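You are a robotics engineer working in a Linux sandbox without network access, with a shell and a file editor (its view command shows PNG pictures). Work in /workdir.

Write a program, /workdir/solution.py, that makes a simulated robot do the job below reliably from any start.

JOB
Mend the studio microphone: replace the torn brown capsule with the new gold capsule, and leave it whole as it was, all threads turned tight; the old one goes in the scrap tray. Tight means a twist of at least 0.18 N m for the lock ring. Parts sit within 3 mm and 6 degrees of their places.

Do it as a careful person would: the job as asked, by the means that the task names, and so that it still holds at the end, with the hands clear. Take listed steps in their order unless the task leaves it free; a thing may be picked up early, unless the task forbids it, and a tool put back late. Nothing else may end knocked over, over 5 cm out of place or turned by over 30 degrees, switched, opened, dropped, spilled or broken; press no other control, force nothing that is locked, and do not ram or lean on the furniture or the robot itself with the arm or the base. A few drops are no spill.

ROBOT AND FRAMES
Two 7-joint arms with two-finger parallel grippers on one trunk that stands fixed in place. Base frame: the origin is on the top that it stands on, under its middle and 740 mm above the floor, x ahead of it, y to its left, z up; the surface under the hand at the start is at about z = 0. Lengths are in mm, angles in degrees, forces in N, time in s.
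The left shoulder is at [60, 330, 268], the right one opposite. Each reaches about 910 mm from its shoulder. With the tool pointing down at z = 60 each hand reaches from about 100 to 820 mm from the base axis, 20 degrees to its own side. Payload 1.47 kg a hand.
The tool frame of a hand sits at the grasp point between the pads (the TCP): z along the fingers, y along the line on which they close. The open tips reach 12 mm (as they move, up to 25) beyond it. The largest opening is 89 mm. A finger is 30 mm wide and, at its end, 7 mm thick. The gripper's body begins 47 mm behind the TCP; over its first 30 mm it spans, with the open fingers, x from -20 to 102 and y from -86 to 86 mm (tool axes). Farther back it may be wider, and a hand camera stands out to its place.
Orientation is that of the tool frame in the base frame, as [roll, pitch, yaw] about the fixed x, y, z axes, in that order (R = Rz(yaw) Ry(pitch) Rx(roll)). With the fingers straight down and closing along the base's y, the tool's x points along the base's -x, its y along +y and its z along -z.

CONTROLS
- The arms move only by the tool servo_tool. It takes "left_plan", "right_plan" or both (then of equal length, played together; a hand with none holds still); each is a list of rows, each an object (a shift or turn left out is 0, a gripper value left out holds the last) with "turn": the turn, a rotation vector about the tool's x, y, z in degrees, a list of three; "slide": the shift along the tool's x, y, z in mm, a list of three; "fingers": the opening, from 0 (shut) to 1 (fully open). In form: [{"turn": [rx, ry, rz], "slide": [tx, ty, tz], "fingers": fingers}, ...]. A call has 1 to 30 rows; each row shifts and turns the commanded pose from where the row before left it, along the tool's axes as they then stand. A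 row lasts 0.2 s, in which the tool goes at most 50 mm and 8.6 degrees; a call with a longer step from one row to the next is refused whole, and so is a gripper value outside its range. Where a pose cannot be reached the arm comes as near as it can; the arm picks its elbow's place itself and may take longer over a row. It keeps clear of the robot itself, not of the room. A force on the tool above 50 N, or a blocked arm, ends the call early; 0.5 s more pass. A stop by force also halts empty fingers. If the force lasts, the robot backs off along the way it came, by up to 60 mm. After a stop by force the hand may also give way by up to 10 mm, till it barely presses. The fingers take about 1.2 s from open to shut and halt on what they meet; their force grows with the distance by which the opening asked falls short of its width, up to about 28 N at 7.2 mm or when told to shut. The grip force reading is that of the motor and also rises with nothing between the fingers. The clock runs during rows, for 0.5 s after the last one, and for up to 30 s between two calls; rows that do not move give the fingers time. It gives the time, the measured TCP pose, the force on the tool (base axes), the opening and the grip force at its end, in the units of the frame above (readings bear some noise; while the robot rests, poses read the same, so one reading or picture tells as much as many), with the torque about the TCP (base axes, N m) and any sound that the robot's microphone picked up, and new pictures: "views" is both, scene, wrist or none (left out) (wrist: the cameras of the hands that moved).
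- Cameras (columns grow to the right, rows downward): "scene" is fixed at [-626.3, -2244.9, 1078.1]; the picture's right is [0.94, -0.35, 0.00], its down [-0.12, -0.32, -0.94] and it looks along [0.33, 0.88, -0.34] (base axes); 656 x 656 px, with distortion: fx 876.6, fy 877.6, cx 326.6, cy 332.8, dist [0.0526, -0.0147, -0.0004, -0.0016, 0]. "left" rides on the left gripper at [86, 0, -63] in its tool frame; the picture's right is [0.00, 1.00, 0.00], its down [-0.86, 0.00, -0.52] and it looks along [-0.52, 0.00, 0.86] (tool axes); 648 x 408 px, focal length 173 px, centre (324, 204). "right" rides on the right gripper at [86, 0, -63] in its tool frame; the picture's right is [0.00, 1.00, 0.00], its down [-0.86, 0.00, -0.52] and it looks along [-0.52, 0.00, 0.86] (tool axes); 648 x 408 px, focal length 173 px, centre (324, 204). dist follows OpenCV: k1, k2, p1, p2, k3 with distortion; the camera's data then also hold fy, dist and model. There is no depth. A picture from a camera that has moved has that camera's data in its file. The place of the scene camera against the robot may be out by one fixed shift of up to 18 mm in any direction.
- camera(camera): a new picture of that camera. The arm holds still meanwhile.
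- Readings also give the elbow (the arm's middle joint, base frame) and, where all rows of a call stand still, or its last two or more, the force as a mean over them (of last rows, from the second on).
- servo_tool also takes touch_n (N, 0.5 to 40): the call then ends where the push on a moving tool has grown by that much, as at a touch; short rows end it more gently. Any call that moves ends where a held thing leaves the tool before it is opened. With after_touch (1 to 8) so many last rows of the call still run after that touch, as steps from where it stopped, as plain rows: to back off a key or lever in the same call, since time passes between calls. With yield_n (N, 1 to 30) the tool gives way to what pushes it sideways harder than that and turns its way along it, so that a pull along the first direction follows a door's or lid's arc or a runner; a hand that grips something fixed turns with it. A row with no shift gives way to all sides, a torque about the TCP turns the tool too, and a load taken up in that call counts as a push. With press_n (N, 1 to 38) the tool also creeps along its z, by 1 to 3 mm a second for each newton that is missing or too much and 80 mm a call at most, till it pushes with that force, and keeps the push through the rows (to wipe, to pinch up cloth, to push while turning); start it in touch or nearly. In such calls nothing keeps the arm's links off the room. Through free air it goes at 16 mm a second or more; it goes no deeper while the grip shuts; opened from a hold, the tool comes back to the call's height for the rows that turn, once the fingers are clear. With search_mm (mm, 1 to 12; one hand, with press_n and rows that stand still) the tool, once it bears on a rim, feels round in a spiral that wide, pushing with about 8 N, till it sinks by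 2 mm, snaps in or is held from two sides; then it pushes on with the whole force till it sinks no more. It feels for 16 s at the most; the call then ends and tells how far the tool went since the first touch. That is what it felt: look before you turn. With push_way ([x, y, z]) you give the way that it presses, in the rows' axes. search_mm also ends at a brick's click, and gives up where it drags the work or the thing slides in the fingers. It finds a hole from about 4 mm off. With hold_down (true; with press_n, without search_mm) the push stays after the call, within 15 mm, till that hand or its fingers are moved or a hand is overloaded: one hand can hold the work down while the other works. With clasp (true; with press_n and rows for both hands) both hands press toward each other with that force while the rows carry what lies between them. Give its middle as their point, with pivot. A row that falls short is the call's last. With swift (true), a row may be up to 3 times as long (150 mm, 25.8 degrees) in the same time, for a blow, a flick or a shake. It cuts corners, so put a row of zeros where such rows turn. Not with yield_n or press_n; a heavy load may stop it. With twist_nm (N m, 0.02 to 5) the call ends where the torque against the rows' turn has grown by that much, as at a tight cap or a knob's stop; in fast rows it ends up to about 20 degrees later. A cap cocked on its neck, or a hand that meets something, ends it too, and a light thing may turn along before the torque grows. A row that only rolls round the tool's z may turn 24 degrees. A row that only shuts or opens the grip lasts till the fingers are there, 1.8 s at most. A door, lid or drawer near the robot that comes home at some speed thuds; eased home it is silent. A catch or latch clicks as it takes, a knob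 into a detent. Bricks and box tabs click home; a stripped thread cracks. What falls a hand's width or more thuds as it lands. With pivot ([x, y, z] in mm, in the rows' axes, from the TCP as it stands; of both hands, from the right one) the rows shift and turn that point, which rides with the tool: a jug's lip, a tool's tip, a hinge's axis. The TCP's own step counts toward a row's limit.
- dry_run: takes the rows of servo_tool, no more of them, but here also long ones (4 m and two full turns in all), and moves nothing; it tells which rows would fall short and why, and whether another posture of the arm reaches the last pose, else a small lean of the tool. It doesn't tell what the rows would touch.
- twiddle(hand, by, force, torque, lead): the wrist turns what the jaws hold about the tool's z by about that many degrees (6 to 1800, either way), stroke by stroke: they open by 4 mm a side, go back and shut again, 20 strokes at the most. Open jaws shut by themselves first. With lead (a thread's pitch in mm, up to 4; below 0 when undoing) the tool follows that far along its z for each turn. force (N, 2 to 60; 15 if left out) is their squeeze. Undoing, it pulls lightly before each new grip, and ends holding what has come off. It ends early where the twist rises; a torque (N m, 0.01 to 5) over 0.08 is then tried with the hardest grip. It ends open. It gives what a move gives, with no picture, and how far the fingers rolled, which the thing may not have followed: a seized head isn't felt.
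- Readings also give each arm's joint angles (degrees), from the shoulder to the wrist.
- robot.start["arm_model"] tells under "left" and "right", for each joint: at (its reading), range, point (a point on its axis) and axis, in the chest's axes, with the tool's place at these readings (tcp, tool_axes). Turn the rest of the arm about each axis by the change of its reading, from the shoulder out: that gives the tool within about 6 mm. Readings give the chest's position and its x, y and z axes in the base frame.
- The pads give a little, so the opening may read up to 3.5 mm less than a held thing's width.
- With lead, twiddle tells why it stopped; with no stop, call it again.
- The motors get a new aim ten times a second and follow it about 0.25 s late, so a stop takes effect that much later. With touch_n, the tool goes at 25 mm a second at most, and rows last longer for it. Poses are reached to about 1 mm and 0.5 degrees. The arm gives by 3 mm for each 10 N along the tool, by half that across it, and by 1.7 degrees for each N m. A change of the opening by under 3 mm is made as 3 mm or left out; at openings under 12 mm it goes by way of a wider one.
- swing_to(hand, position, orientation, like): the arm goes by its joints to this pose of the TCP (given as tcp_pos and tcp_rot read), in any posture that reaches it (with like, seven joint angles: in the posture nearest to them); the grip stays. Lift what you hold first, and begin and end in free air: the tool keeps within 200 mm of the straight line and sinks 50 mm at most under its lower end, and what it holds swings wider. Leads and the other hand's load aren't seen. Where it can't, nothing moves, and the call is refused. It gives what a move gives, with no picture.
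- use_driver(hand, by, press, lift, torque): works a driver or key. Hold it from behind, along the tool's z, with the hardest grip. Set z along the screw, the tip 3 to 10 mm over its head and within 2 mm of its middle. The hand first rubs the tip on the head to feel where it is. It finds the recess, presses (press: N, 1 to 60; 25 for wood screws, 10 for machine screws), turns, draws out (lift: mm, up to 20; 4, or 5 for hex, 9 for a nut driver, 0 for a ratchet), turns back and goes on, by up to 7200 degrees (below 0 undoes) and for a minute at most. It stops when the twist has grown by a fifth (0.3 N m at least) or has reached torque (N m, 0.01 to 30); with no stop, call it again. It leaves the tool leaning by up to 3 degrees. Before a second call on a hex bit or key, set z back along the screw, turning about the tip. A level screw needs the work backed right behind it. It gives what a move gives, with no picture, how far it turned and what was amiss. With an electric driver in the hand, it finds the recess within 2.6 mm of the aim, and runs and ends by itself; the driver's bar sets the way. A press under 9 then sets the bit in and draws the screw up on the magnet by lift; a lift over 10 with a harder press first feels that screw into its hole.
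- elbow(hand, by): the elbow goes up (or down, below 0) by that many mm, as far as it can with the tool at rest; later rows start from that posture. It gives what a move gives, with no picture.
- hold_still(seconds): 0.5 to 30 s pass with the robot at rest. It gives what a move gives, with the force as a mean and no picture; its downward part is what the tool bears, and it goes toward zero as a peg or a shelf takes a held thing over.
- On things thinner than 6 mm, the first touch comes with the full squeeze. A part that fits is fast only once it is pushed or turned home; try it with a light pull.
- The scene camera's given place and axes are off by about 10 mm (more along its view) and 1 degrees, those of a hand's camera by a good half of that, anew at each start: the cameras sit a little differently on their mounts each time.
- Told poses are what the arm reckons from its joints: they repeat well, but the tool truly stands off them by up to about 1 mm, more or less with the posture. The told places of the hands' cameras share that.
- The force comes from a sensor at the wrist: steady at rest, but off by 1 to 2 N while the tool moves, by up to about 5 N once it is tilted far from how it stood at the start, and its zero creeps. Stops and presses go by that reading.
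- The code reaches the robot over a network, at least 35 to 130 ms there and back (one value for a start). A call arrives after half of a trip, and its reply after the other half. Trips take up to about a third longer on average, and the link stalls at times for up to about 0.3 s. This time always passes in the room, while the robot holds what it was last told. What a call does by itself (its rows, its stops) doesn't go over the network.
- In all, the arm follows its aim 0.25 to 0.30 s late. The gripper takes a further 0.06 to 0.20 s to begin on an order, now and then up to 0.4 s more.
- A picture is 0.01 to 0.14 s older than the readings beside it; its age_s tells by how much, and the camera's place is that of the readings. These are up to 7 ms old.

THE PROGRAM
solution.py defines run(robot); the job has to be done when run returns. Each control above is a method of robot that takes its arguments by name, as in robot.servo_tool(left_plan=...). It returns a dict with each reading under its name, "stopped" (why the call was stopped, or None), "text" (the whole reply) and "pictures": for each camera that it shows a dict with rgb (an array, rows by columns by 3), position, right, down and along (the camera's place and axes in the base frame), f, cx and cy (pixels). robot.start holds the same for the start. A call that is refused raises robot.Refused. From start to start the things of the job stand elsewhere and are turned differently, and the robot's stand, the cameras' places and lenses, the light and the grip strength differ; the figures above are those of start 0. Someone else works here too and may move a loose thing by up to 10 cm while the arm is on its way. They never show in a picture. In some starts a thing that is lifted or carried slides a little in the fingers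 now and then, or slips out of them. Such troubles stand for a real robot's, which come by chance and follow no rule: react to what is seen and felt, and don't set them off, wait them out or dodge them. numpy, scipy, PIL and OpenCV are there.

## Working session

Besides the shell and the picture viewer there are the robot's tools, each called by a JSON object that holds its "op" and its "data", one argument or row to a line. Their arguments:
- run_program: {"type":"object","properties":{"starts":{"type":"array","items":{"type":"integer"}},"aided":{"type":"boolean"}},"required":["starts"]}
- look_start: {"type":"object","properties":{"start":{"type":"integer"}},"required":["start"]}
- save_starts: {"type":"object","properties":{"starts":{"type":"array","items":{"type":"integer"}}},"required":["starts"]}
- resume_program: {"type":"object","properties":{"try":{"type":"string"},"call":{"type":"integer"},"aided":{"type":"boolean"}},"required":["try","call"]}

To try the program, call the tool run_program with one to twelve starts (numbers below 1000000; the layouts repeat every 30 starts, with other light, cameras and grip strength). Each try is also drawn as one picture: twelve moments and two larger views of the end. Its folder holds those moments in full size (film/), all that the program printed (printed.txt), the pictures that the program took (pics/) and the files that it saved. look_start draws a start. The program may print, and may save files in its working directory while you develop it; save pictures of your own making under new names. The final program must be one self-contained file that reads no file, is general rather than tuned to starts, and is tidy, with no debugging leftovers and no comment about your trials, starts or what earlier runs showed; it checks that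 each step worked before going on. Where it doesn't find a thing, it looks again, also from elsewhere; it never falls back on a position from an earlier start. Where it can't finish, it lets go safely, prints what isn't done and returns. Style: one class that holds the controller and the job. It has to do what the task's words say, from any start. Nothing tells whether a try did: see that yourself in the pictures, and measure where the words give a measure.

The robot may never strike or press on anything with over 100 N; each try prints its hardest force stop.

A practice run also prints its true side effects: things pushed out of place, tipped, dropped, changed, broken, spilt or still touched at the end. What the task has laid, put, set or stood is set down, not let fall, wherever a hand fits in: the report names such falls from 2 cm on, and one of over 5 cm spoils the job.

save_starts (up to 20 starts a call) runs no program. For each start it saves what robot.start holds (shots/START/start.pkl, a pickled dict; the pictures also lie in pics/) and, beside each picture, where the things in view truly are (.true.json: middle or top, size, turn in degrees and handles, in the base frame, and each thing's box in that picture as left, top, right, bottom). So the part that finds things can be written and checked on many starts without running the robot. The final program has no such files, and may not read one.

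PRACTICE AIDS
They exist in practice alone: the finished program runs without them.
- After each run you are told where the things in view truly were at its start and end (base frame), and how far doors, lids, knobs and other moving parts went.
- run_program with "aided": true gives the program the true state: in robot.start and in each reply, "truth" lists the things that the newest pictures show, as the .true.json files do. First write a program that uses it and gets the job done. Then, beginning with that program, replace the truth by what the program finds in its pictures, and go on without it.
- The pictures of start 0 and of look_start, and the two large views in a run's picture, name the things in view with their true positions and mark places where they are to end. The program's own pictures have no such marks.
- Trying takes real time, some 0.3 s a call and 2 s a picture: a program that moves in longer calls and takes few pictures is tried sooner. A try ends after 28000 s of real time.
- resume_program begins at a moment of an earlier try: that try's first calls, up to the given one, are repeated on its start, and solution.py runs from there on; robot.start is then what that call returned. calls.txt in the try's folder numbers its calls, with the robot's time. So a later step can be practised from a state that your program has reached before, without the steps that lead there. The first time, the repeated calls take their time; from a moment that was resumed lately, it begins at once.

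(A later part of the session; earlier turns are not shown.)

```bash
cd /workdir; python3 -c "
import pickle,json
for s in range(30):
    d=pickle.load(open(f'shots/{s}/start.pkl','rb'))
    th={}
    for c in ['scene','left','right']:
        for t in json.load(open(f'shots/{s}/pics/000_{c}.true.json'))['things']:
            th[t['name']]=t
    print(s,'L',d['left_tcp_pos'],'R',d['right_tcp_pos'], d['chest position'], d['left_tcp_rot'], d['right_tcp_rot'])
    for n,t in sorted(th.items()):
        print('    ',n,t.get('centre',t.get('top')),t['size'],t['yaw'],t.get('foot_top_z'))
"
```

```text
0 L [369.4, 279.0, 378.3] R [383.1, -81.8, 399.7] [-0.1, -0.2, 268.0] [-180.0, 0.0, 180.0] [-180.0, 0.0, 179.9]
     lock ring [305.0, 80.0, 151.0] [58.0, 58.0, 16.0] -90.0 [143.0, 159.0]
     mic scrap [380.0, -110.0, 16.0] [94.0, 79.0] -90.0 None
     microphone board [305.0, 80.0, 16.0] [520.0, 280.0, 31.0] -90.0 [0.0, 31.0]
     microphone leaflet [571.0, 282.0, 133.0] [420.0, 193.0, 265.0] -88.0 [0.0, 265.0]
     new gold capsule [325.0, 210.0, 44.0] [28.0, 8.0, 43.0] -90.0 [22.0, 65.0]
     scrap tray [380.0, -110.0, 23.0] [100.0, 85.0, 22.0] -90.0 [12.0, 34.0]
     studio microphone [305.0, 80.0, 90.0] [120.0, 120.0, 156.0] -90.0 [12.0, 168.0]
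     windscreen [305.0, 80.0, 199.0] [58.0, 58.0, 73.0] -90.0 [162.0, 235.0]
1 L [315.0, 233.1, 438.3] R [388.5, -46.6, 444.1] [0.0, 0.2, 268.1] [179.9, 0.0, 180.0] [-179.8, 0.1, 179.9]
     lock ring [305.0, 80.0, 151.0] [58.0, 58.0, 16.0] -90.0 [143.0, 159.0]
     mic scrap [380.0, -110.0, 16.0] [94.0, 79.0] -90.0 None
     microphone leaflet [583.0, 242.0, 133.0] [420.0, 193.0, 265.0] -92.0 [0.0, 265.0]
     new gold capsule [325.0, 210.0, 44.0] [28.0, 8.0, 43.0] -90.0 [22.0, 65.0]
     scrap tray [380.0, -110.0, 23.0] [100.0, 85.0, 22.0] -90.0 [12.0, 34.0]
     studio microphone [305.0, 80.0, 90.0] [120.0, 120.0, 156.0] -90.0 [12.0, 168.0]
     windscreen [305.0, 80.0, 199.0] [58.0, 58.0, 73.0] -90.0 [162.0, 235.0]
2 L [338.8, 195.9, 462.8] R [381.2, -87.1, 444.1] [0.0, 0.1, 268.2] [180.0, 0.0, 179.9] [180.0, 0.0, -180.0]
     lock ring [305.0, 80.0, 151.0] [58.0, 58.0, 16.0] -90.0 [143.0, 159.0]
     mic scrap [380.0, -110.0, 16.0] [94.0, 79.0] -90.0 None
     microphone leaflet [564.0, 296.0, 133.0] [420.0, 193.0, 265.0] -91.0 [0.0, 265.0]
     new gold capsule [325.0, 210.0, 44.0] [28.0, 8.0, 43.0] -90.0 [22.0, 65.0]
     scrap tray [380.0, -110.0, 23.0] [100.0, 85.0, 22.0] -90.0 [12.0, 34.0]
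     studio microphone [305.0, 80.0, 90.0] [120.0, 120.0, 156.0] -90.0 [12.0, 168.0]
     windscreen [305.0, 80.0, 199.0] [58.0, 58.0, 73.0] -90.0 [162.0, 235.0]
3 L [398.3, 236.3, 390.9] R [319.1, -30.0, 396.9] [0.1, 0.0, 268.1] [180.0, 0.0, -180.0] [180.0, 0.0, 179.9]
     head basket [305.0, 80.0, 185.0] [49.0, 49.0, 66.0] -90.0 [152.0, 218.0]
     lock ring [305.0, 80.0, 151.0] [58.0, 58.0, 16.0] -90.0 [143.0, 159.0]
     mic scrap [380.0, -110.0, 16.0] [94.0, 79.0] -90.0 None
     microphone board [305.0, 80.0, 16.0] [520.0, 280.0, 31.0] -90.0 [0.0, 31.0]
     microphone leaflet [578.0, 266.0, 133.0] [420.0, 193.0, 265.0] -87.0 [0.0, 265.0]
     new gold capsule [325.0, 210.0, 44.0] [28.0, 8.0, 43.0] -90.0 [22.0, 65.0]
     scrap tray [380.0, -110.0, 23.0] [100.0, 85.0, 22.0] -90.0 [12.0, 34.0]
     studio microphone [305.0, 80.0, 90.0] [120.0, 120.0, 156.0] -90.0 [12.0, 168.0]
     windscreen [305.0, 80.0, 199.0] [58.0, 58.0, 73.0] -90.0 [162.0, 235.0]
4 L [386.9, 254.2, 415.5] R [318.7, -32.4, 370.1] [0.0, 0.0, 268.2] [-179.9, 0.0, -179.9] [-180.0, 0.0, -180.0]
     lock ring [305.0, 80.0, 151.0] [58.0, 58.0, 16.0] -90.0 [143.0, 159.0]
     mic scrap [380.0, -110.0, 16.0] [94.0, 79.0] -90.0 None
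     microphone board [305.0, 80.0, 16.0] [520.0, 280.0, 31.0] -90.0 [0.0, 31.0]
     microphone leaflet [564.0, 263.0, 133.0] [420.0, 193.0, 265.0] -90.0 [0.0, 265.0]
     new gold capsule [325.0, 210.0, 44.0] [28.0, 8.0, 43.0] -90.0 [22.0, 65.0]
     scrap tray [380.0, -110.0, 23.0] [100.0, 85.0, 22.0] -90.0 [12.0, 34.0]
     studio microphone [305.0, 80.0, 90.0] [120.0, 120.0, 156.0] -90.0 [12.0, 168.0]
     windscreen [305.0, 80.0, 199.0] [58.0, 58.0, 73.0] -90.0 [162.0, 235.0]
5 L [373.4, 427.4, 393.3] R [318.6, 36.6, 444.4] [-0.0, 0.0, 268.2] [-180.0, 0.0, 180.0] [180.0, 0.1, -180.0]
     lock ring [305.0, 180.0, 151.0] [58.0, 58.0, 16.0] -90.0 [143.0, 159.0]
     mic scrap [380.0, -10.0, 16.0] [94.0, 79.0] -90.0 None
     microphone leaflet [574.0, 371.0, 133.0] [420.0, 193.0, 265.0] -89.0 [0.0, 265.0]
     new gold capsule [325.0, 310.0, 44.0] [28.0, 8.0, 43.0] -90.0 [22.0, 65.0]
     scrap tray [380.0, -10.0, 23.0] [100.0, 85.0, 22.0] -90.0 [12.0, 34.0]
     studio microphone [305.0, 180.0, 90.0] [120.0, 120.0, 156.0] -90.0 [12.0, 168.0]
     windscreen [305.0, 180.0, 199.0] [58.0, 58.0, 73.0] -90.0 [162.0, 235.0]
6 L [372.5, 274.8, 402.1] R [383.1, -79.9, 420.6] [-0.0, 0.1, 268.1] [179.9, 0.0, -180.0] [-179.9, 0.0, -180.0]
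     lock ring [305.0, 80.0, 151.0] [58.0, 58.0, 16.0] -90.0 [143.0, 159.0]
     mic scrap [380.0, -110.0, 16.0] [94.0, 79.0] -90.0 None
     microphone board [305.0, 80.0, 16.0] [520.0, 280.0, 31.0] -90.0 [0.0, 31.0]
     microphone leaflet [575.0, 262.0, 133.0] [420.0, 193.0, 265.0] -91.0 [0.0, 265.0]
     new gold capsule [325.0, 210.0, 44.0] [28.0, 8.0, 43.0] -90.0 [22.0, 65.0]
     scrap tray [380.0, -110.0, 23.0] [100.0, 85.0, 22.0] -90.0 [12.0, 34.0]
     studio microphone [305.0, 80.0, 90.0] [120.0, 120.0, 156.0] -90.0 [12.0, 168.0]
     windscreen [305.0, 80.0, 199.0] [58.0, 58.0, 73.0] -90.0 [162.0, 235.0]
7 L [322.1, 222.9, 406.8] R [379.1, -97.5, 452.8] [-0.1, 0.2, 268.0] [180.0, 0.0, -180.0] [180.0, 0.0, -179.9]
     head basket [305.0, 80.0, 185.0] [49.0, 49.0, 66.0] -90.0 [152.0, 218.0]
     lock ring [305.0, 80.0, 151.0] [58.0, 58.0, 16.0] -90.0 [143.0, 159.0]
     mic scrap [380.0, -110.0, 16.0] [94.0, 79.0] -90.0 None
     microphone board [305.0, 80.0, 16.0] [520.0, 280.0, 31.0] -90.0 [0.0, 31.0]
     microphone leaflet [573.0, 226.0, 133.0] [420.0, 193.0, 265.0] -88.0 [0.0, 265.0]
     new gold capsule [325.0, 210.0, 44.0] [28.0, 8.0, 43.0] -90.0 [22.0, 65.0]
     scrap tray [380.0, -110.0, 23.0] [100.0, 85.0, 22.0] -90.0 [12.0, 34.0]
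     studio microphone [305.0, 80.0, 90.0] [120.0, 120.0, 156.0] -90.0 [12.0, 168.0]
     windscreen [305.0, 80.0, 199.0] [58.0, 58.0, 73.0] -90.0 [162.0, 235.0]
8 L [360.0, 290.9, 377.7] R [378.0, -102.7, 409.7] [-0.0, 0.2, 268.0] [-180.0, 0.1, -180.0] [-180.0, 0.0, 179.9]
     head basket [305.0, 80.0, 185.0] [49.0, 49.0, 66.0] -90.0 [152.0, 218.0]
     lock ring [305.0, 80.0, 151.0] [58.0, 58.0, 16.0] -90.0 [143.0, 159.0]
     mic scrap [380.0, -110.0, 16.0] [94.0, 79.0] -90.0 None
     microphone board [305.0, 80.0, 16.0] [520.0, 280.0, 31.0] -90.0 [0.0, 31.0]
     microphone leaflet [577.0, 280.0, 133.0] [420.0, 193.0, 265.0] -87.0 [0.0, 265.0]
     new gold capsule [325.0, 210.0, 44.0] [28.0, 8.0, 43.0] -90.0 [22.0, 65.0]
     scrap tray [380.0, -110.0, 23.0] [100.0, 85.0, 22.0] -90.0 [12.0, 34.0]
     studio microphone [305.0, 80.0, 90.0] [120.0, 120.0, 156.0] -90.0 [12.0, 168.0]
     windscreen [305.0, 80.0, 199.0] [58.0, 58.0, 73.0] -90.0 [162.0, 235.0]
9 L [314.8, 232.1, 441.3] R [318.3, -34.9, 413.0] [0.1, 0.0, 267.9] [-179.8, -0.2, 179.9] [180.0, -0.1, 180.0]
     head basket [305.0, 80.0, 185.0] [49.0, 49.0, 66.0] -90.0 [152.0, 218.0]
     lock ring [305.0, 80.0, 151.0] [58.0, 58.0, 16.0] -90.0 [143.0, 159.0]
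     mic scrap [380.0, -110.0, 16.0] [94.0, 79.0] -90.0 None
     microphone board [305.0, 80.0, 16.0] [520.0, 280.0, 31.0] -90.0 [0.0, 31.0]
     microphone leaflet [568.0, 246.0, 133.0] [420.0, 193.0, 265.0] -88.0 [0.0, 265.0]
     new gold capsule [325.0, 210.0, 44.0] [28.0, 8.0, 43.0] -90.0 [22.0, 65.0]
     scrap tray [380.0, -110.0, 23.0] [100.0, 85.0, 22.0] -90.0 [12.0, 34.0]
     studio microphone [305.0, 80.0, 90.0] [120.0, 120.0, 156.0] -90.0 [12.0, 168.0]
     windscreen [305.0, 80.0, 199.0] [58.0, 58.0, 73.0] -90.0 [162.0, 235.0]
10 L [356.1, 163.1, 373.5] R [360.2, -155.1, 449.0] [0.2, 0.1, 268.0] [-179.9, 0.0, 180.0] [-180.0, 0.1, 179.8]
     lock ring [305.0, 30.0, 151.0] [58.0, 58.0, 16.0] -90.0 [143.0, 159.0]
     mic scrap [380.0, -160.0, 16.0] [94.0, 79.0] -90.0 None
     microphone board [305.0, 30.0, 16.0] [520.0, 280.0, 31.0] -90.0 [0.0, 31.0]
     microphone leaflet [574.0, 201.0, 133.0] [420.0, 193.0, 265.0] -87.0 [0.0, 265.0]
     new gold capsule [325.0, 160.0, 44.0] [28.0, 8.0, 43.0] -90.0 [22.0, 65.0]
     scrap tray [380.0, -160.0, 23.0] [100.0, 85.0, 22.0] -90.0 [12.0, 34.0]
     studio microphone [305.0, 30.0, 90.0] [120.0, 120.0, 156.0] -90.0 [12.0, 168.0]
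     windscreen [305.0, 30.0, 199.0] [58.0, 58.0, 73.0] -90.0 [162.0, 235.0]
11 L [339.1, 196.1, 395.3] R [379.9, -94.6, 413.0] [0.0, -0.0, 268.0] [180.0, 0.1, 179.8] [180.0, 0.0, 180.0]
     head basket [305.0, 80.0, 185.0] [49.0, 49.0, 66.0] -90.0 [152.0, 218.0]
     lock ring [305.0, 80.0, 151.0] [58.0, 58.0, 16.0] -90.0 [143.0, 159.0]
     mic scrap [380.0, -110.0, 16.0] [94.0, 79.0] -90.0 None
     microphone board [305.0, 80.0, 16.0] [520.0, 280.0, 31.0] -90.0 [0.0, 31.0]
     microphone leaflet [561.0, 284.0, 133.0] [420.0, 193.0, 265.0] -90.0 [0.0, 265.0]
     new gold capsule [325.0, 210.0, 44.0] [28.0, 8.0, 43.0] -90.0 [22.0, 65.0]
     scrap tray [380.0, -110.0, 23.0] [100.0, 85.0, 22.0] -90.0 [12.0, 34.0]
     studio microphone [305.0, 80.0, 90.0] [120.0, 120.0, 156.0] -90.0 [12.0, 168.0]
     windscreen [305.0, 80.0, 199.0] [58.0, 58.0, 73.0] -90.0 [162.0, 235.0]
12 L [335.6, 201.4, 387.0] R [318.2, -42.0, 398.5] [0.0, 0.1, 268.0] [179.9, 0.0, -179.9] [-179.9, 0.0, 179.9]
     lock ring [305.0, 80.0, 151.0] [58.0, 58.0, 16.0] -90.0 [143.0, 159.0]
     mic scrap [380.0, -110.0, 16.0] [94.0, 79.0] -90.0 None
     microphone board [305.0, 80.0, 16.0] [520.0, 280.0, 31.0] -90.0 [0.0, 31.0]
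     microphone leaflet [571.0, 285.0, 133.0] [420.0, 193.0, 265.0] -91.0 [0.0, 265.0]
     new gold capsule [325.0, 210.0, 44.0] [28.0, 8.0, 43.0] -90.0 [22.0, 65.0]
     scrap tray [380.0, -110.0, 23.0] [100.0, 85.0, 22.0] -90.0 [12.0, 34.0]
     studio microphone [305.0, 80.0, 90.0] [120.0, 120.0, 156.0] -90.0 [12.0, 168.0]
     windscreen [305.0, 80.0, 199.0] [58.0, 58.0, 73.0] -90.0 [162.0, 235.0]
13 L [349.1, 446.9, 386.1] R [317.2, 48.5, 374.6] [0.0, 0.1, 268.0] [-180.0, 0.0, -180.0] [-180.0, 0.0, 179.9]
     lock ring [305.0, 180.0, 151.0] [58.0, 58.0, 16.0] -90.0 [143.0, 159.0]
     mic scrap [380.0, -10.0, 16.0] [94.0, 79.0] -90.0 None
     microphone board [305.0, 180.0, 16.0] [520.0, 280.0, 31.0] -90.0 [0.0, 31.0]
     microphone leaflet [588.0, 308.0, 133.0] [420.0, 193.0, 265.0] -91.0 [0.0, 265.0]
     new gold capsule [325.0, 310.0, 44.0] [28.0, 8.0, 43.0] -90.0 [22.0, 65.0]
     scrap tray [380.0, -10.0, 23.0] [100.0, 85.0, 22.0] -90.0 [12.0, 34.0]
     studio microphone [305.0, 180.0, 90.0] [120.0, 120.0, 156.0] -90.0 [12.0, 168.0]
     windscreen [305.0, 180.0, 199.0] [58.0, 58.0, 73.0] -90.0 [162.0, 235.0]
14 L [297.9, 254.4, 403.3] R [317.3, -43.7, 405.2] [-0.0, -0.1, 268.1] [-180.0, 0.0, -180.0] [180.0, 0.0, -180.0]
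     lock ring [305.0, 80.0, 151.0] [58.0, 58.0, 16.0] -90.0 [143.0, 159.0]
     mic scrap [380.0, -110.0, 16.0] [94.0, 79.0] -90.0 None
     microphone board [305.0, 80.0, 16.0] [520.0, 280.0, 31.0] -90.0 [0.0, 31.0]
     microphone leaflet [585.0, 267.0, 133.0] [420.0, 193.0, 265.0] -92.0 [0.0, 265.0]
     new gold capsule [325.0, 210.0, 44.0] [28.0, 8.0, 43.0] -90.0 [22.0, 65.0]
     scrap tray [380.0, -110.0, 23.0] [100.0, 85.0, 22.0] -90.0 [12.0, 34.0]
     studio microphone [305.0, 80.0, 90.0] [120.0, 120.0, 156.0] -90.0 [12.0, 168.0]
     windscreen [305.0, 80.0, 199.0] [58.0, 58.0, 73.0] -90.0 [162.0, 235.0]
15 L [378.3, 100.1, 460.5] R [346.8, -181.9, 433.0] [-0.1, 0.1, 268.0] [180.0, 0.0, -180.0] [-179.9, -0.1, 179.9]
     lock ring [305.0, -20.0, 151.0] [58.0, 58.0, 16.0] -90.0 [143.0, 159.0]
     mic scrap [380.0, -210.0, 16.0] [94.0, 79.0] -90.0 None
     microphone leaflet [589.0, 160.0, 133.0] [420.0, 193.0, 265.0] -90.0 [0.0, 265.0]
     new gold capsule [325.0, 110.0, 44.0] [28.0, 8.0, 43.0] -90.0 [22.0, 65.0]
     scrap tray [380.0, -210.0, 23.0] [100.0, 85.0, 22.0] -90.0 [12.0, 34.0]
     studio microphone [305.0, -20.0, 90.0] [120.0, 120.0, 156.0] -90.0 [12.0, 168.0]
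     windscreen [305.0, -20.0, 199.0] [58.0, 58.0, 73.0] -90.0 [162.0, 235.0]
16 L [329.8, 210.8, 427.5] R [378.8, -98.6, 459.2] [0.0, 0.1, 268.0] [179.9, 0.0, 179.9] [-180.0, 0.0, -180.0]
     lock ring [305.0, 80.0, 151.0] [58.0, 58.0, 16.0] -90.0 [143.0, 159.0]
     mic scrap [380.0, -110.0, 16.0] [94.0, 79.0] -90.0 None
     microphone board [305.0, 80.0, 16.0] [520.0, 280.0, 31.0] -90.0 [0.0, 31.0]
     microphone leaflet [572.0, 254.0, 133.0] [420.0, 193.0, 265.0] -87.0 [0.0, 265.0]
     new gold capsule [325.0, 210.0, 44.0] [28.0, 8.0, 43.0] -90.0 [22.0, 65.0]
     scrap tray [380.0, -110.0, 23.0] [100.0, 85.0, 22.0] -90.0 [12.0, 34.0]
     studio microphone [305.0, 80.0, 90.0] [120.0, 120.0, 156.0] -90.0 [12.0, 168.0]
     windscreen [305.0, 80.0, 199.0] [58.0, 58.0, 73.0] -90.0 [162.0, 235.0]
17 L [336.2, 200.7, 471.1] R [389.2, -44.2, 465.7] [0.0, -0.0, 268.1] [179.9, 0.0, 180.0] [180.0, 0.0, 180.0]
     lock ring [305.0, 80.0, 151.0] [58.0, 58.0, 16.0] -90.0 [143.0, 159.0]
     mic scrap [380.0, -110.0, 16.0] [94.0, 79.0] -90.0 None
     new gold capsule [325.0, 210.0, 44.0] [28.0, 8.0, 43.0] -90.0 [22.0, 65.0]
     studio microphone [305.0, 80.0, 90.0] [120.0, 120.0, 156.0] -90.0 [12.0, 168.0]
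     windscreen [305.0, 80.0, 199.0] [58.0, 58.0, 73.0] -90.0 [162.0, 235.0]
18 L [332.3, 207.5, 375.2] R [383.7, -78.5, 444.2] [-0.1, 0.0, 268.1] [179.7, 0.1, 180.0] [180.0, 0.0, -180.0]
     lock ring [305.0, 80.0, 151.0] [58.0, 58.0, 16.0] -90.0 [143.0, 159.0]
     mic scrap [380.0, -110.0, 16.0] [94.0, 79.0] -90.0 None
     microphone board [305.0, 80.0, 16.0] [520.0, 280.0, 31.0] -90.0 [0.0, 31.0]
     microphone leaflet [592.0, 278.0, 133.0] [420.0, 193.0, 265.0] -90.0 [0.0, 265.0]
     new gold capsule [325.0, 210.0, 44.0] [28.0, 8.0, 43.0] -90.0 [22.0, 65.0]
     scrap tray [380.0, -110.0, 23.0] [100.0, 85.0, 22.0] -90.0 [12.0, 34.0]
     studio microphone [305.0, 80.0, 90.0] [120.0, 120.0, 156.0] -90.0 [12.0, 168.0]
     windscreen [305.0, 80.0, 199.0] [58.0, 58.0, 73.0] -90.0 [162.0, 235.0]
19 L [336.1, 200.2, 433.7] R [457.1, -74.0, 411.8] [-0.1, -0.1, 268.0] [179.8, 0.2, -180.0] [180.0, 0.1, -180.0]
     head basket [305.0, 80.0, 185.0] [49.0, 49.0, 66.0] -90.0 [152.0, 218.0]
     lock ring [305.0, 80.0, 151.0] [58.0, 58.0, 16.0] -90.0 [143.0, 159.0]
     mic scrap [380.0, -110.0, 16.0] [94.0, 79.0] -90.0 None
     microphone board [305.0, 80.0, 16.0] [520.0, 280.0, 31.0] -90.0 [0.0, 31.0]
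     microphone leaflet [583.0, 288.0, 133.0] [420.0, 193.0, 265.0] -88.0 [0.0, 265.0]
     new gold capsule [325.0, 210.0, 44.0] [28.0, 8.0, 43.0] -90.0 [22.0, 65.0]
     scrap tray [380.0, -110.0, 23.0] [100.0, 85.0, 22.0] -90.0 [12.0, 34.0]
     studio microphone [305.0, 80.0, 90.0] [120.0, 120.0, 156.0] -90.0 [12.0, 168.0]
     windscreen [305.0, 80.0, 199.0] [58.0, 58.0, 73.0] -90.0 [162.0, 235.0]
20 L [352.0, 299.6, 393.3] R [389.1, -43.8, 445.5] [-0.0, 0.0, 268.1] [179.9, 0.0, 179.9] [180.0, 0.1, -180.0]
     lock ring [305.0, 80.0, 151.0] [58.0, 58.0, 16.0] -90.0 [143.0, 159.0]
     mic scrap [380.0, -110.0, 16.0] [94.0, 79.0] -90.0 None
     microphone board [305.0, 80.0, 16.0] [520.0, 280.0, 31.0] -90.0 [0.0, 31.0]
     microphone leaflet [584.0, 207.0, 133.0] [420.0, 193.0, 265.0] -92.0 [0.0, 265.0]
     new gold capsule [325.0, 210.0, 44.0] [28.0, 8.0, 43.0] -90.0 [22.0, 65.0]
     scrap tray [380.0, -110.0, 23.0] [100.0, 85.0, 22.0] -90.0 [12.0, 34.0]
     studio microphone [305.0, 80.0, 90.0] [120.0, 120.0, 156.0] -90.0 [12.0, 168.0]
     windscreen [305.0, 80.0, 199.0] [58.0, 58.0, 73.0] -90.0 [162.0, 235.0]
21 L [336.4, 199.3, 368.1] R [383.3, -82.6, 372.6] [-0.1, 0.0, 267.9] [-179.9, 0.0, 179.9] [-180.0, 0.0, 179.9]
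     lock ring [305.0, 80.0, 151.0] [58.0, 58.0, 16.0] -90.0 [143.0, 159.0]
     mic scrap [380.0, -110.0, 16.0] [94.0, 79.0] -90.0 None
     microphone board [305.0, 80.0, 16.0] [520.0, 280.0, 31.0] -90.0 [0.0, 31.0]
     microphone leaflet [579.0, 253.0, 133.0] [420.0, 193.0, 265.0] -87.0 [0.0, 265.0]
     new gold capsule [325.0, 210.0, 44.0] [28.0, 8.0, 43.0] -90.0 [22.0, 65.0]
     scrap tray [380.0, -110.0, 23.0] [100.0, 85.0, 22.0] -90.0 [12.0, 34.0]
     studio microphone [305.0, 80.0, 90.0] [120.0, 120.0, 156.0] -90.0 [12.0, 168.0]
     windscreen [305.0, 80.0, 199.0] [58.0, 58.0, 73.0] -90.0 [162.0, 235.0]
22 L [294.9, 257.5, 472.3] R [383.8, -76.5, 392.4] [0.0, -0.1, 267.8] [180.0, 0.0, -180.0] [-179.9, -0.1, -180.0]
     lock ring [305.0, 80.0, 151.0] [58.0, 58.0, 16.0] -90.0 [143.0, 159.0]
     mic scrap [380.0, -110.0, 16.0] [94.0, 79.0] -90.0 None
     microphone board [305.0, 80.0, 16.0] [520.0, 280.0, 31.0] -90.0 [0.0, 31.0]
     new gold capsule [325.0, 210.0, 44.0] [28.0, 8.0, 43.0] -90.0 [22.0, 65.0]
     scrap tray [380.0, -110.0, 23.0] [100.0, 85.0, 22.0] -90.0 [12.0, 34.0]
     studio microphone [305.0, 80.0, 90.0] [120.0, 120.0, 156.0] -90.0 [12.0, 168.0]
     windscreen [305.0, 80.0, 199.0] [58.0, 58.0, 73.0] -90.0 [162.0, 235.0]
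23 L [327.1, 215.6, 456.4] R [380.7, -92.1, 469.8] [-0.1, -0.0, 268.1] [179.9, 0.0, -180.0] [-179.9, 0.0, 180.0]
     head basket [305.0, 80.0, 185.0] [49.0, 49.0, 66.0] -90.0 [152.0, 218.0]
     lock ring [305.0, 80.0, 151.0] [58.0, 58.0, 16.0] -90.0 [143.0, 159.0]
     mic scrap [380.0, -110.0, 16.0] [94.0, 79.0] -90.0 None
     microphone leaflet [567.0, 207.0, 133.0] [420.0, 193.0, 265.0] -89.0 [0.0, 265.0]
     new gold capsule [325.0, 210.0, 44.0] [28.0, 8.0, 43.0] -90.0 [22.0, 65.0]
     studio microphone [305.0, 80.0, 90.0] [120.0, 120.0, 156.0] -90.0 [12.0, 168.0]
     windscreen [305.0, 80.0, 199.0] [58.0, 58.0, 73.0] -90.0 [162.0, 235.0]
24 L [417.0, 350.5, 391.4] R [318.8, -30.3, 392.5] [-0.1, 0.1, 268.1] [-180.0, 0.0, 180.0] [-180.0, 0.0, 180.0]
     lock ring [305.0, 130.0, 151.0] [58.0, 58.0, 16.0] -90.0 [143.0, 159.0]
     mic scrap [380.0, -60.0, 16.0] [94.0, 79.0] -90.0 None
     microphone board [305.0, 130.0, 16.0] [520.0, 280.0, 31.0] -90.0 [0.0, 31.0]
     microphone leaflet [560.0, 317.0, 133.0] [420.0, 193.0, 265.0] -90.0 [0.0, 265.0]
     new gold capsule [325.0, 260.0, 44.0] [28.0, 8.0, 43.0] -90.0 [22.0, 65.0]
     scrap tray [380.0, -60.0, 23.0] [100.0, 85.0, 22.0] -90.0 [12.0, 34.0]
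     studio microphone [305.0, 130.0, 90.0] [120.0, 120.0, 156.0] -90.0 [12.0, 168.0]
     windscreen [305.0, 130.0, 199.0] [58.0, 58.0, 73.0] -90.0 [162.0, 235.0]
25 L [353.6, 167.6, 414.1] R [365.1, -141.0, 381.3] [-0.1, -0.1, 268.0] [-180.0, 0.0, 179.9] [180.0, 0.0, -180.0]
     head basket [305.0, 30.0, 185.0] [49.0, 49.0, 66.0] -90.0 [152.0, 218.0]
     lock ring [305.0, 30.0, 151.0] [58.0, 58.0, 16.0] -90.0 [143.0, 159.0]
     mic scrap [380.0, -160.0, 16.0] [94.0, 79.0] -90.0 None
     microphone board [305.0, 30.0, 16.0] [520.0, 280.0, 31.0] -90.0 [0.0, 31.0]
     microphone leaflet [581.0, 244.0, 133.0] [420.0, 193.0, 265.0] -87.0 [0.0, 265.0]
     new gold capsule [325.0, 160.0, 44.0] [28.0, 8.0, 43.0] -90.0 [22.0, 65.0]
     scrap tray [380.0, -160.0, 23.0] [100.0, 85.0, 22.0] -90.0 [12.0, 34.0]
     studio microphone [305.0, 30.0, 90.0] [120.0, 120.0, 156.0] -90.0 [12.0, 168.0]
     windscreen [305.0, 30.0, 199.0] [58.0, 58.0, 73.0] -90.0 [162.0, 235.0]
26 L [317.6, 228.5, 464.3] R [387.2, -57.2, 365.2] [0.2, 0.1, 268.1] [-180.0, 0.0, 179.9] [179.9, 0.0, 180.0]
     lock ring [305.0, 80.0, 151.0] [58.0, 58.0, 16.0] -90.0 [143.0, 159.0]
     mic scrap [380.0, -110.0, 16.0] [94.0, 79.0] -90.0 None
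     microphone board [305.0, 80.0, 16.0] [520.0, 280.0, 31.0] -90.0 [0.0, 31.0]
     new gold capsule [325.0, 210.0, 44.0] [28.0, 8.0, 43.0] -90.0 [22.0, 65.0]
     scrap tray [380.0, -110.0, 23.0] [100.0, 85.0, 22.0] -90.0 [12.0, 34.0]
     studio microphone [305.0, 80.0, 90.0] [120.0, 120.0, 156.0] -90.0 [12.0, 168.0]
     windscreen [305.0, 80.0, 199.0] [58.0, 58.0, 73.0] -90.0 [162.0, 235.0]
27 L [303.8, 247.2, 433.0] R [319.7, -24.7, 406.9] [-0.1, -0.0, 268.0] [179.9, -0.1, -179.9] [180.0, 0.1, 179.9]
     head basket [305.0, 80.0, 185.0] [49.0, 49.0, 66.0] -90.0 [152.0, 218.0]
     lock ring [305.0, 80.0, 151.0] [58.0, 58.0, 16.0] -90.0 [143.0, 159.0]
     mic scrap [380.0, -110.0, 16.0] [94.0, 79.0] -90.0 None
     microphone board [305.0, 80.0, 16.0] [520.0, 280.0, 31.0] -90.0 [0.0, 31.0]
     microphone leaflet [580.0, 257.0, 133.0] [420.0, 193.0, 265.0] -89.0 [0.0, 265.0]
     new gold capsule [325.0, 210.0, 44.0] [28.0, 8.0, 43.0] -90.0 [22.0, 65.0]
     scrap tray [380.0, -110.0, 23.0] [100.0, 85.0, 22.0] -90.0 [12.0, 34.0]
     studio microphone [305.0, 80.0, 90.0] [120.0, 120.0, 156.0] -90.0 [12.0, 168.0]
     windscreen [305.0, 80.0, 199.0] [58.0, 58.0, 73.0] -90.0 [162.0, 235.0]
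28 L [394.0, 243.1, 383.5] R [390.3, -40.6, 457.5] [0.0, 0.1, 267.9] [180.0, 0.0, -180.0] [-179.8, 0.1, 179.9]
     lock ring [305.0, 80.0, 151.0] [58.0, 58.0, 16.0] -90.0 [143.0, 159.0]
     mic scrap [380.0, -110.0, 16.0] [94.0, 79.0] -90.0 None
     microphone board [305.0, 80.0, 16.0] [520.0, 280.0, 31.0] -90.0 [0.0, 31.0]
     microphone leaflet [571.0, 227.0, 133.0] [420.0, 193.0, 265.0] -90.0 [0.0, 265.0]
     new gold capsule [325.0, 210.0, 44.0] [28.0, 8.0, 43.0] -90.0 [22.0, 65.0]
     scrap tray [380.0, -110.0, 23.0] [100.0, 85.0, 22.0] -90.0 [12.0, 34.0]
     studio microphone [305.0, 80.0, 90.0] [120.0, 120.0, 156.0] -90.0 [12.0, 168.0]
     windscreen [305.0, 80.0, 199.0] [58.0, 58.0, 73.0] -90.0 [162.0, 235.0]
29 L [305.9, 244.8, 448.2] R [456.5, -78.4, 388.0] [-0.1, 0.2, 268.0] [180.0, -0.1, -180.0] [-180.0, 0.0, 179.9]
     head basket [305.0, 80.0, 185.0] [49.0, 49.0, 66.0] -90.0 [152.0, 218.0]
     lock ring [305.0, 80.0, 151.0] [58.0, 58.0, 16.0] -90.0 [143.0, 159.0]
     mic scrap [380.0, -110.0, 16.0] [94.0, 79.0] -90.0 None
     microphone board [305.0, 80.0, 16.0] [520.0, 280.0, 31.0] -90.0 [0.0, 31.0]
     new gold capsule [325.0, 210.0, 44.0] [28.0, 8.0, 43.0] -90.0 [22.0, 65.0]
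     scrap tray [380.0, -110.0, 23.0] [100.0, 85.0, 22.0] -90.0 [12.0, 34.0]
     studio microphone [305.0, 80.0, 90.0] [120.0, 120.0, 156.0] -90.0 [12.0, 168.0]
     windscreen [305.0, 80.0, 199.0] [58.0, 58.0, 73.0] -90.0 [162.0, 235.0]
```

```bash
cd /workdir; mkdir -p v; cat > mont.py <<'E'
import sys,cv2,numpy as np
def mont(files,out,cols=3,scale=1.0,crop=None):
    ims=[]
    for f in files:
        im=cv2.imread(f)
        if crop: im=im[crop[1]:crop[3],crop[0]:crop[2]]
        im=cv2.resize(im,None,fx=scale,fy=scale,interpolation=cv2.INTER_CUBIC if scale>1 else cv2.INTER_AREA)
        cv2.putText(im,'/'.join(f.split('/')[-3::2]),(4,14),0,0.45,(0,255,255),1)
        ims.append(im)
    h=max(i.shape[0] for i in ims);w=max(i.shape[1] for i in ims)
    rows=(len(ims)+cols-1)//cols
    M=np.zeros((rows*h,cols*w,3),np.uint8)
    for k,i in enumerate(ims):
        M[k//cols*h:k//cols*h+i.shape[0],k%cols*w:k%cols*w+i.shape[1]]=i
    cv2.imwrite(out,M)
if __name__=='__main__':
    out=sys.argv[1];cols=int(sys.argv[2]);scale=float(sys.argv[3])
    a=sys.argv[4:];crop=None
    if a[0].startswith('c='): crop=list(map(int,a[0][2:].split(',')));a=a[1:]
    mont(a,out,cols,scale,crop)
E
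ls shots/0/pics; python3 mont.py v/a.png 3 1 shots/{0,1,2,3,4,5,6,7,8,9,10,11}/pics/000_left.png; python3 mont.py v/b.png 4 0.7 shots/{0,1,2,3,4,5,6,7,8,9,10,11}/pics/000_scene.png
```

```text
000_left.json
000_left.png
000_left.true.json
000_right.json
000_right.png
000_right.true.json
000_scene.json
000_scene.png
000_scene.true.json
```

View /workdir/v/a.png

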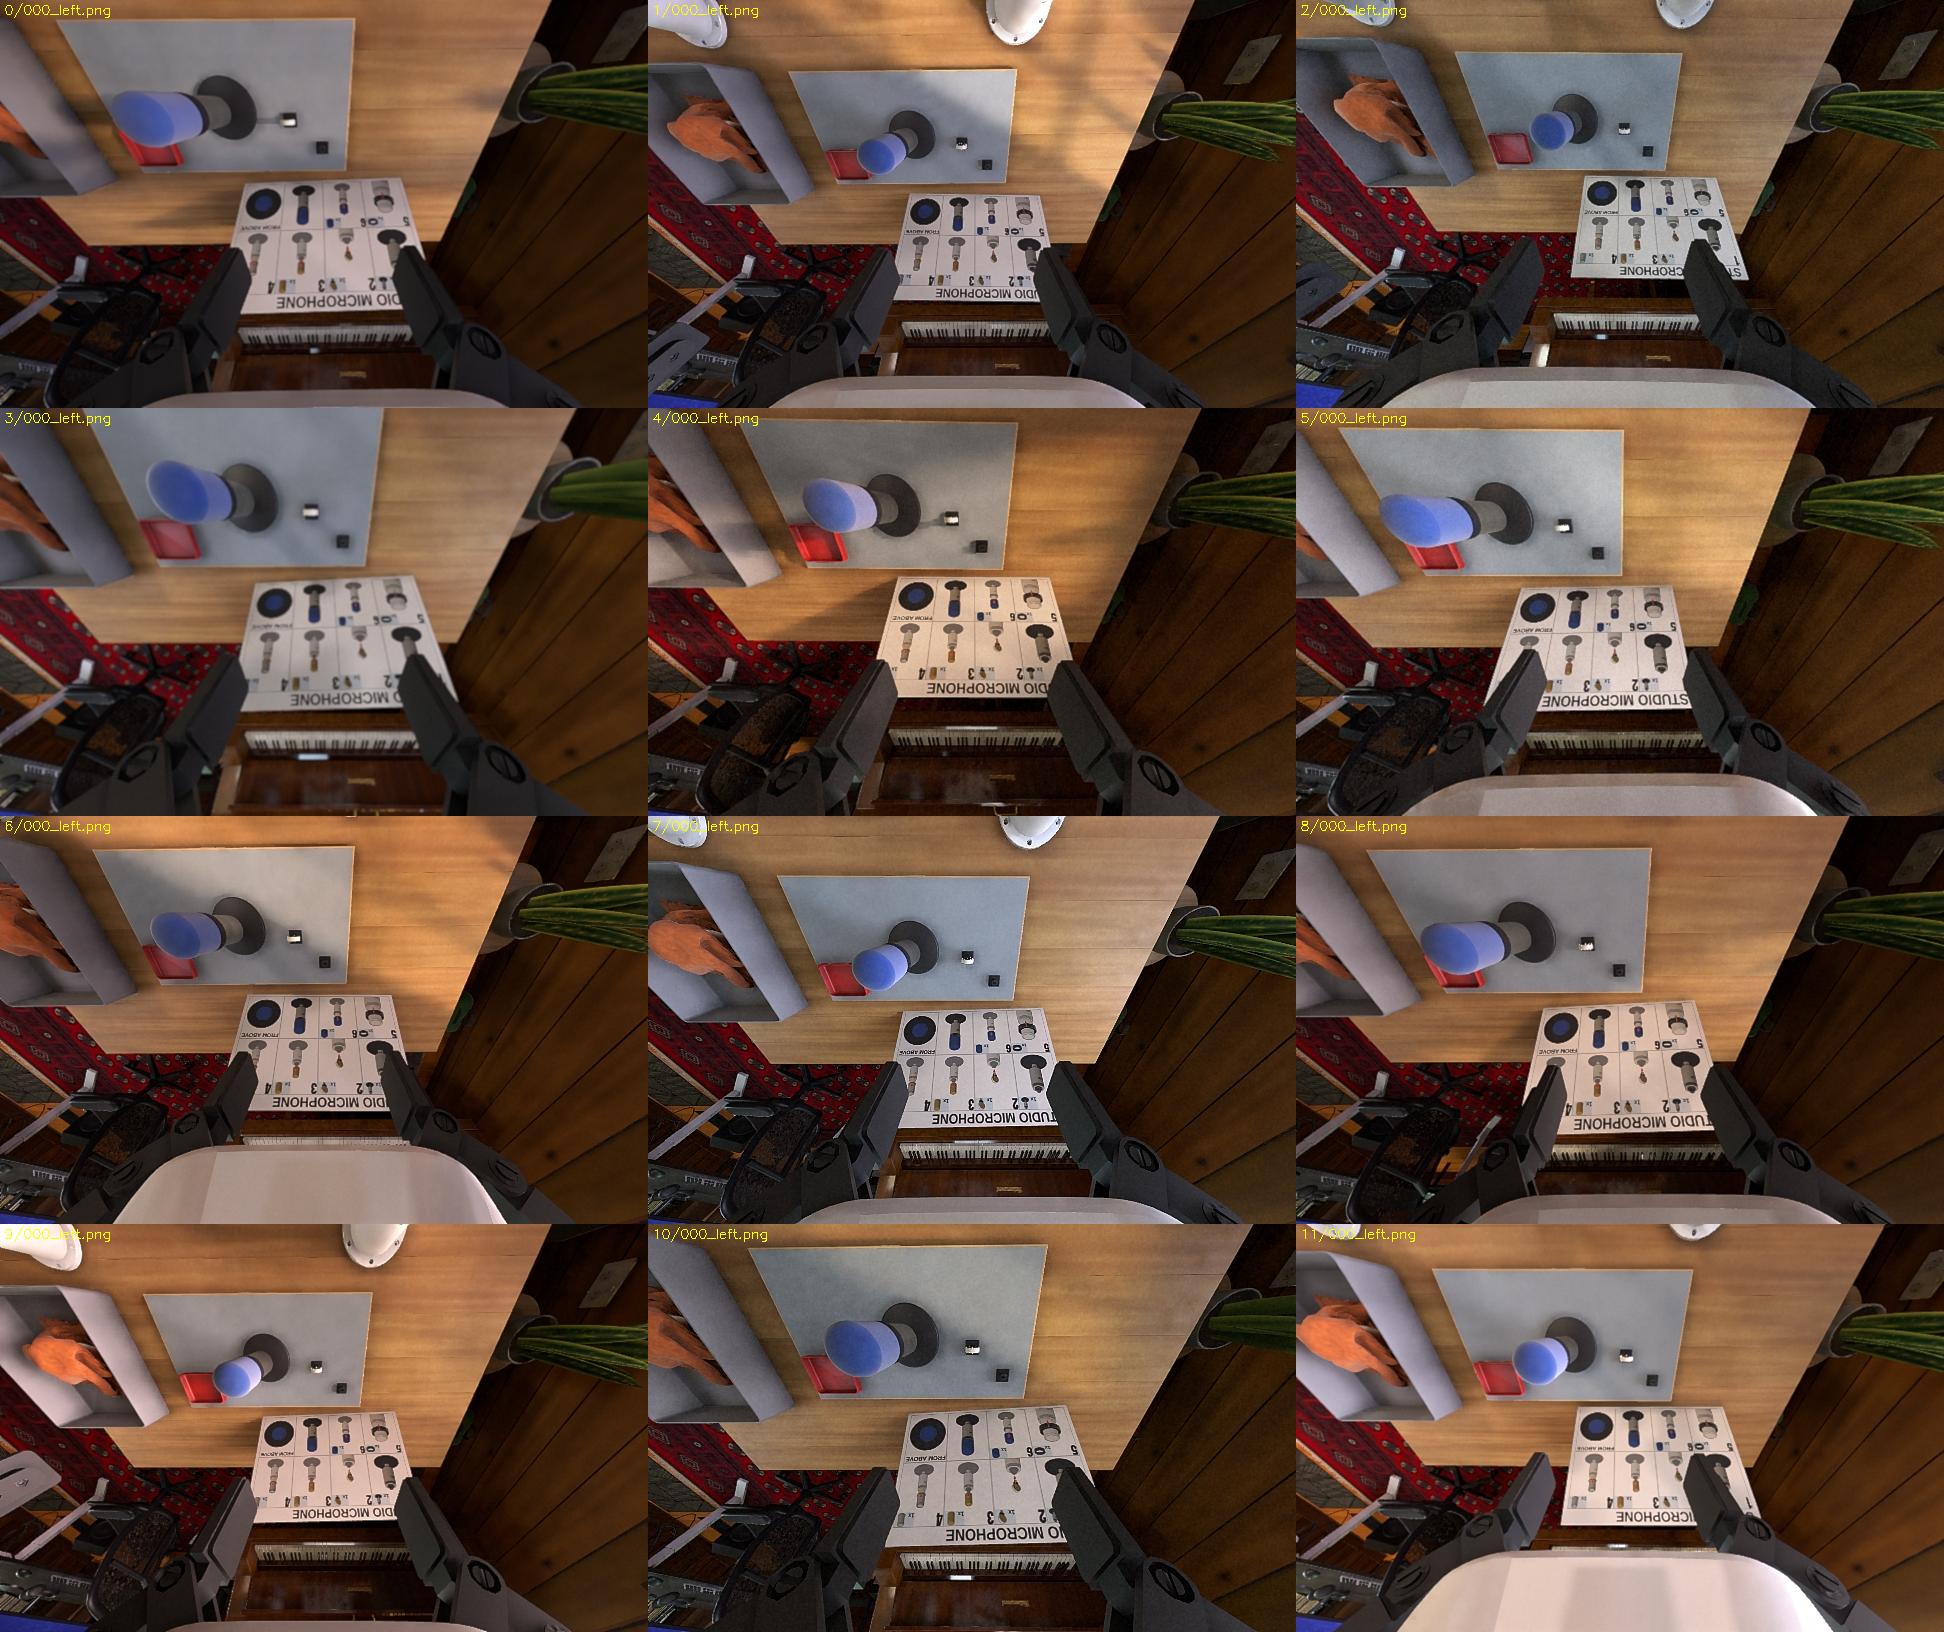

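View /workdir/v/b.png

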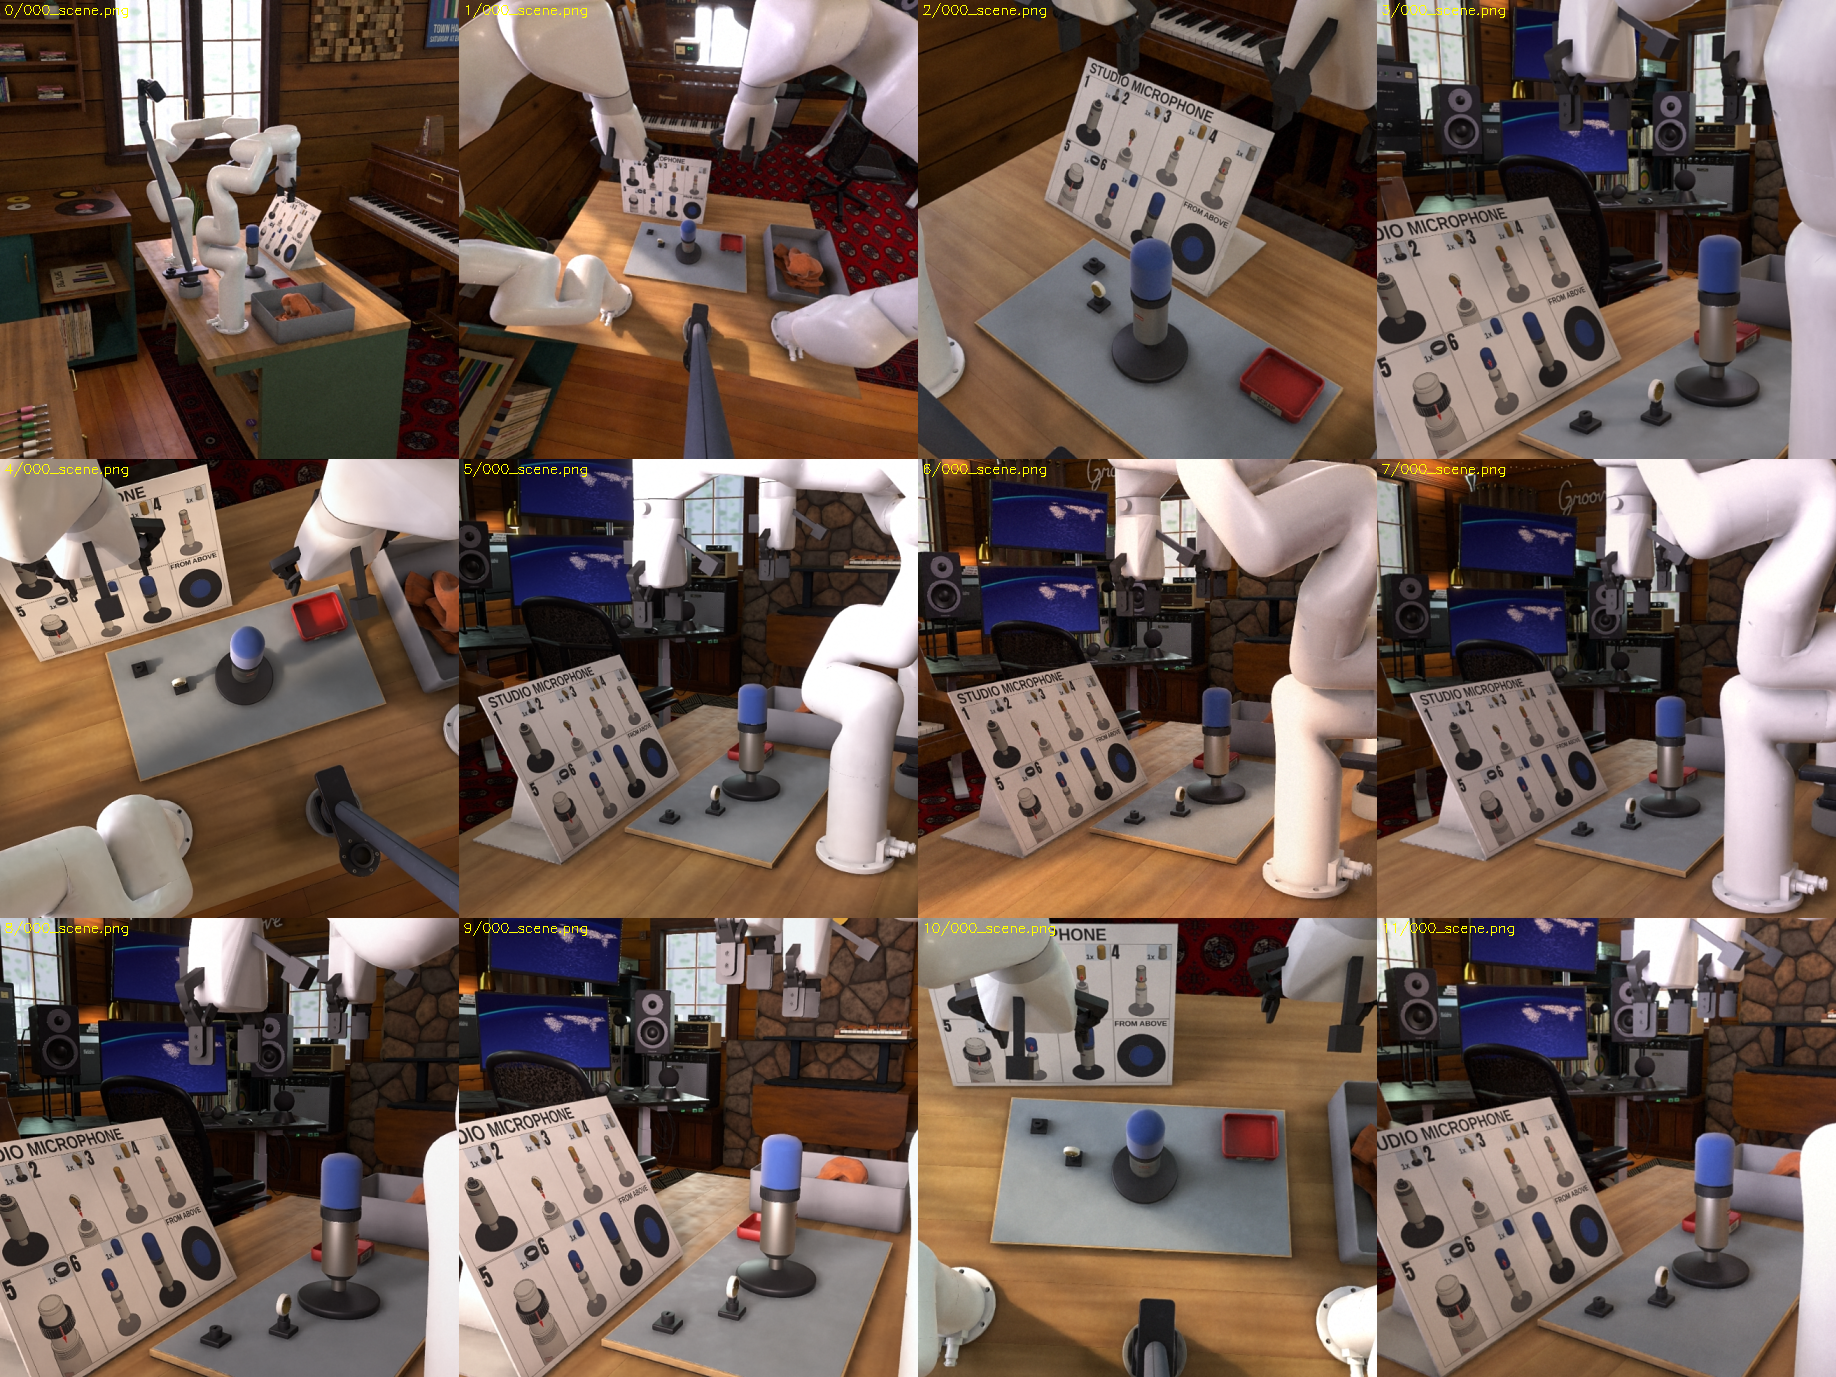

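```bash
cd /workdir; python3 mont.py v/a.png 1 3.5 c=0,200,656,656 shots/8/pics/000_scene.png; python3 mont.py v/b.png 1 4 c=150,60,560,450 shots/2/pics/000_scene.png;  python3 mont.py v/c.png 5 0.6 shots/{12,13,14,15,16,17,18,19,20,21,22,23,24,25,26,27,28,29}/pics/000_scene.png
```

```text
(no output)
```

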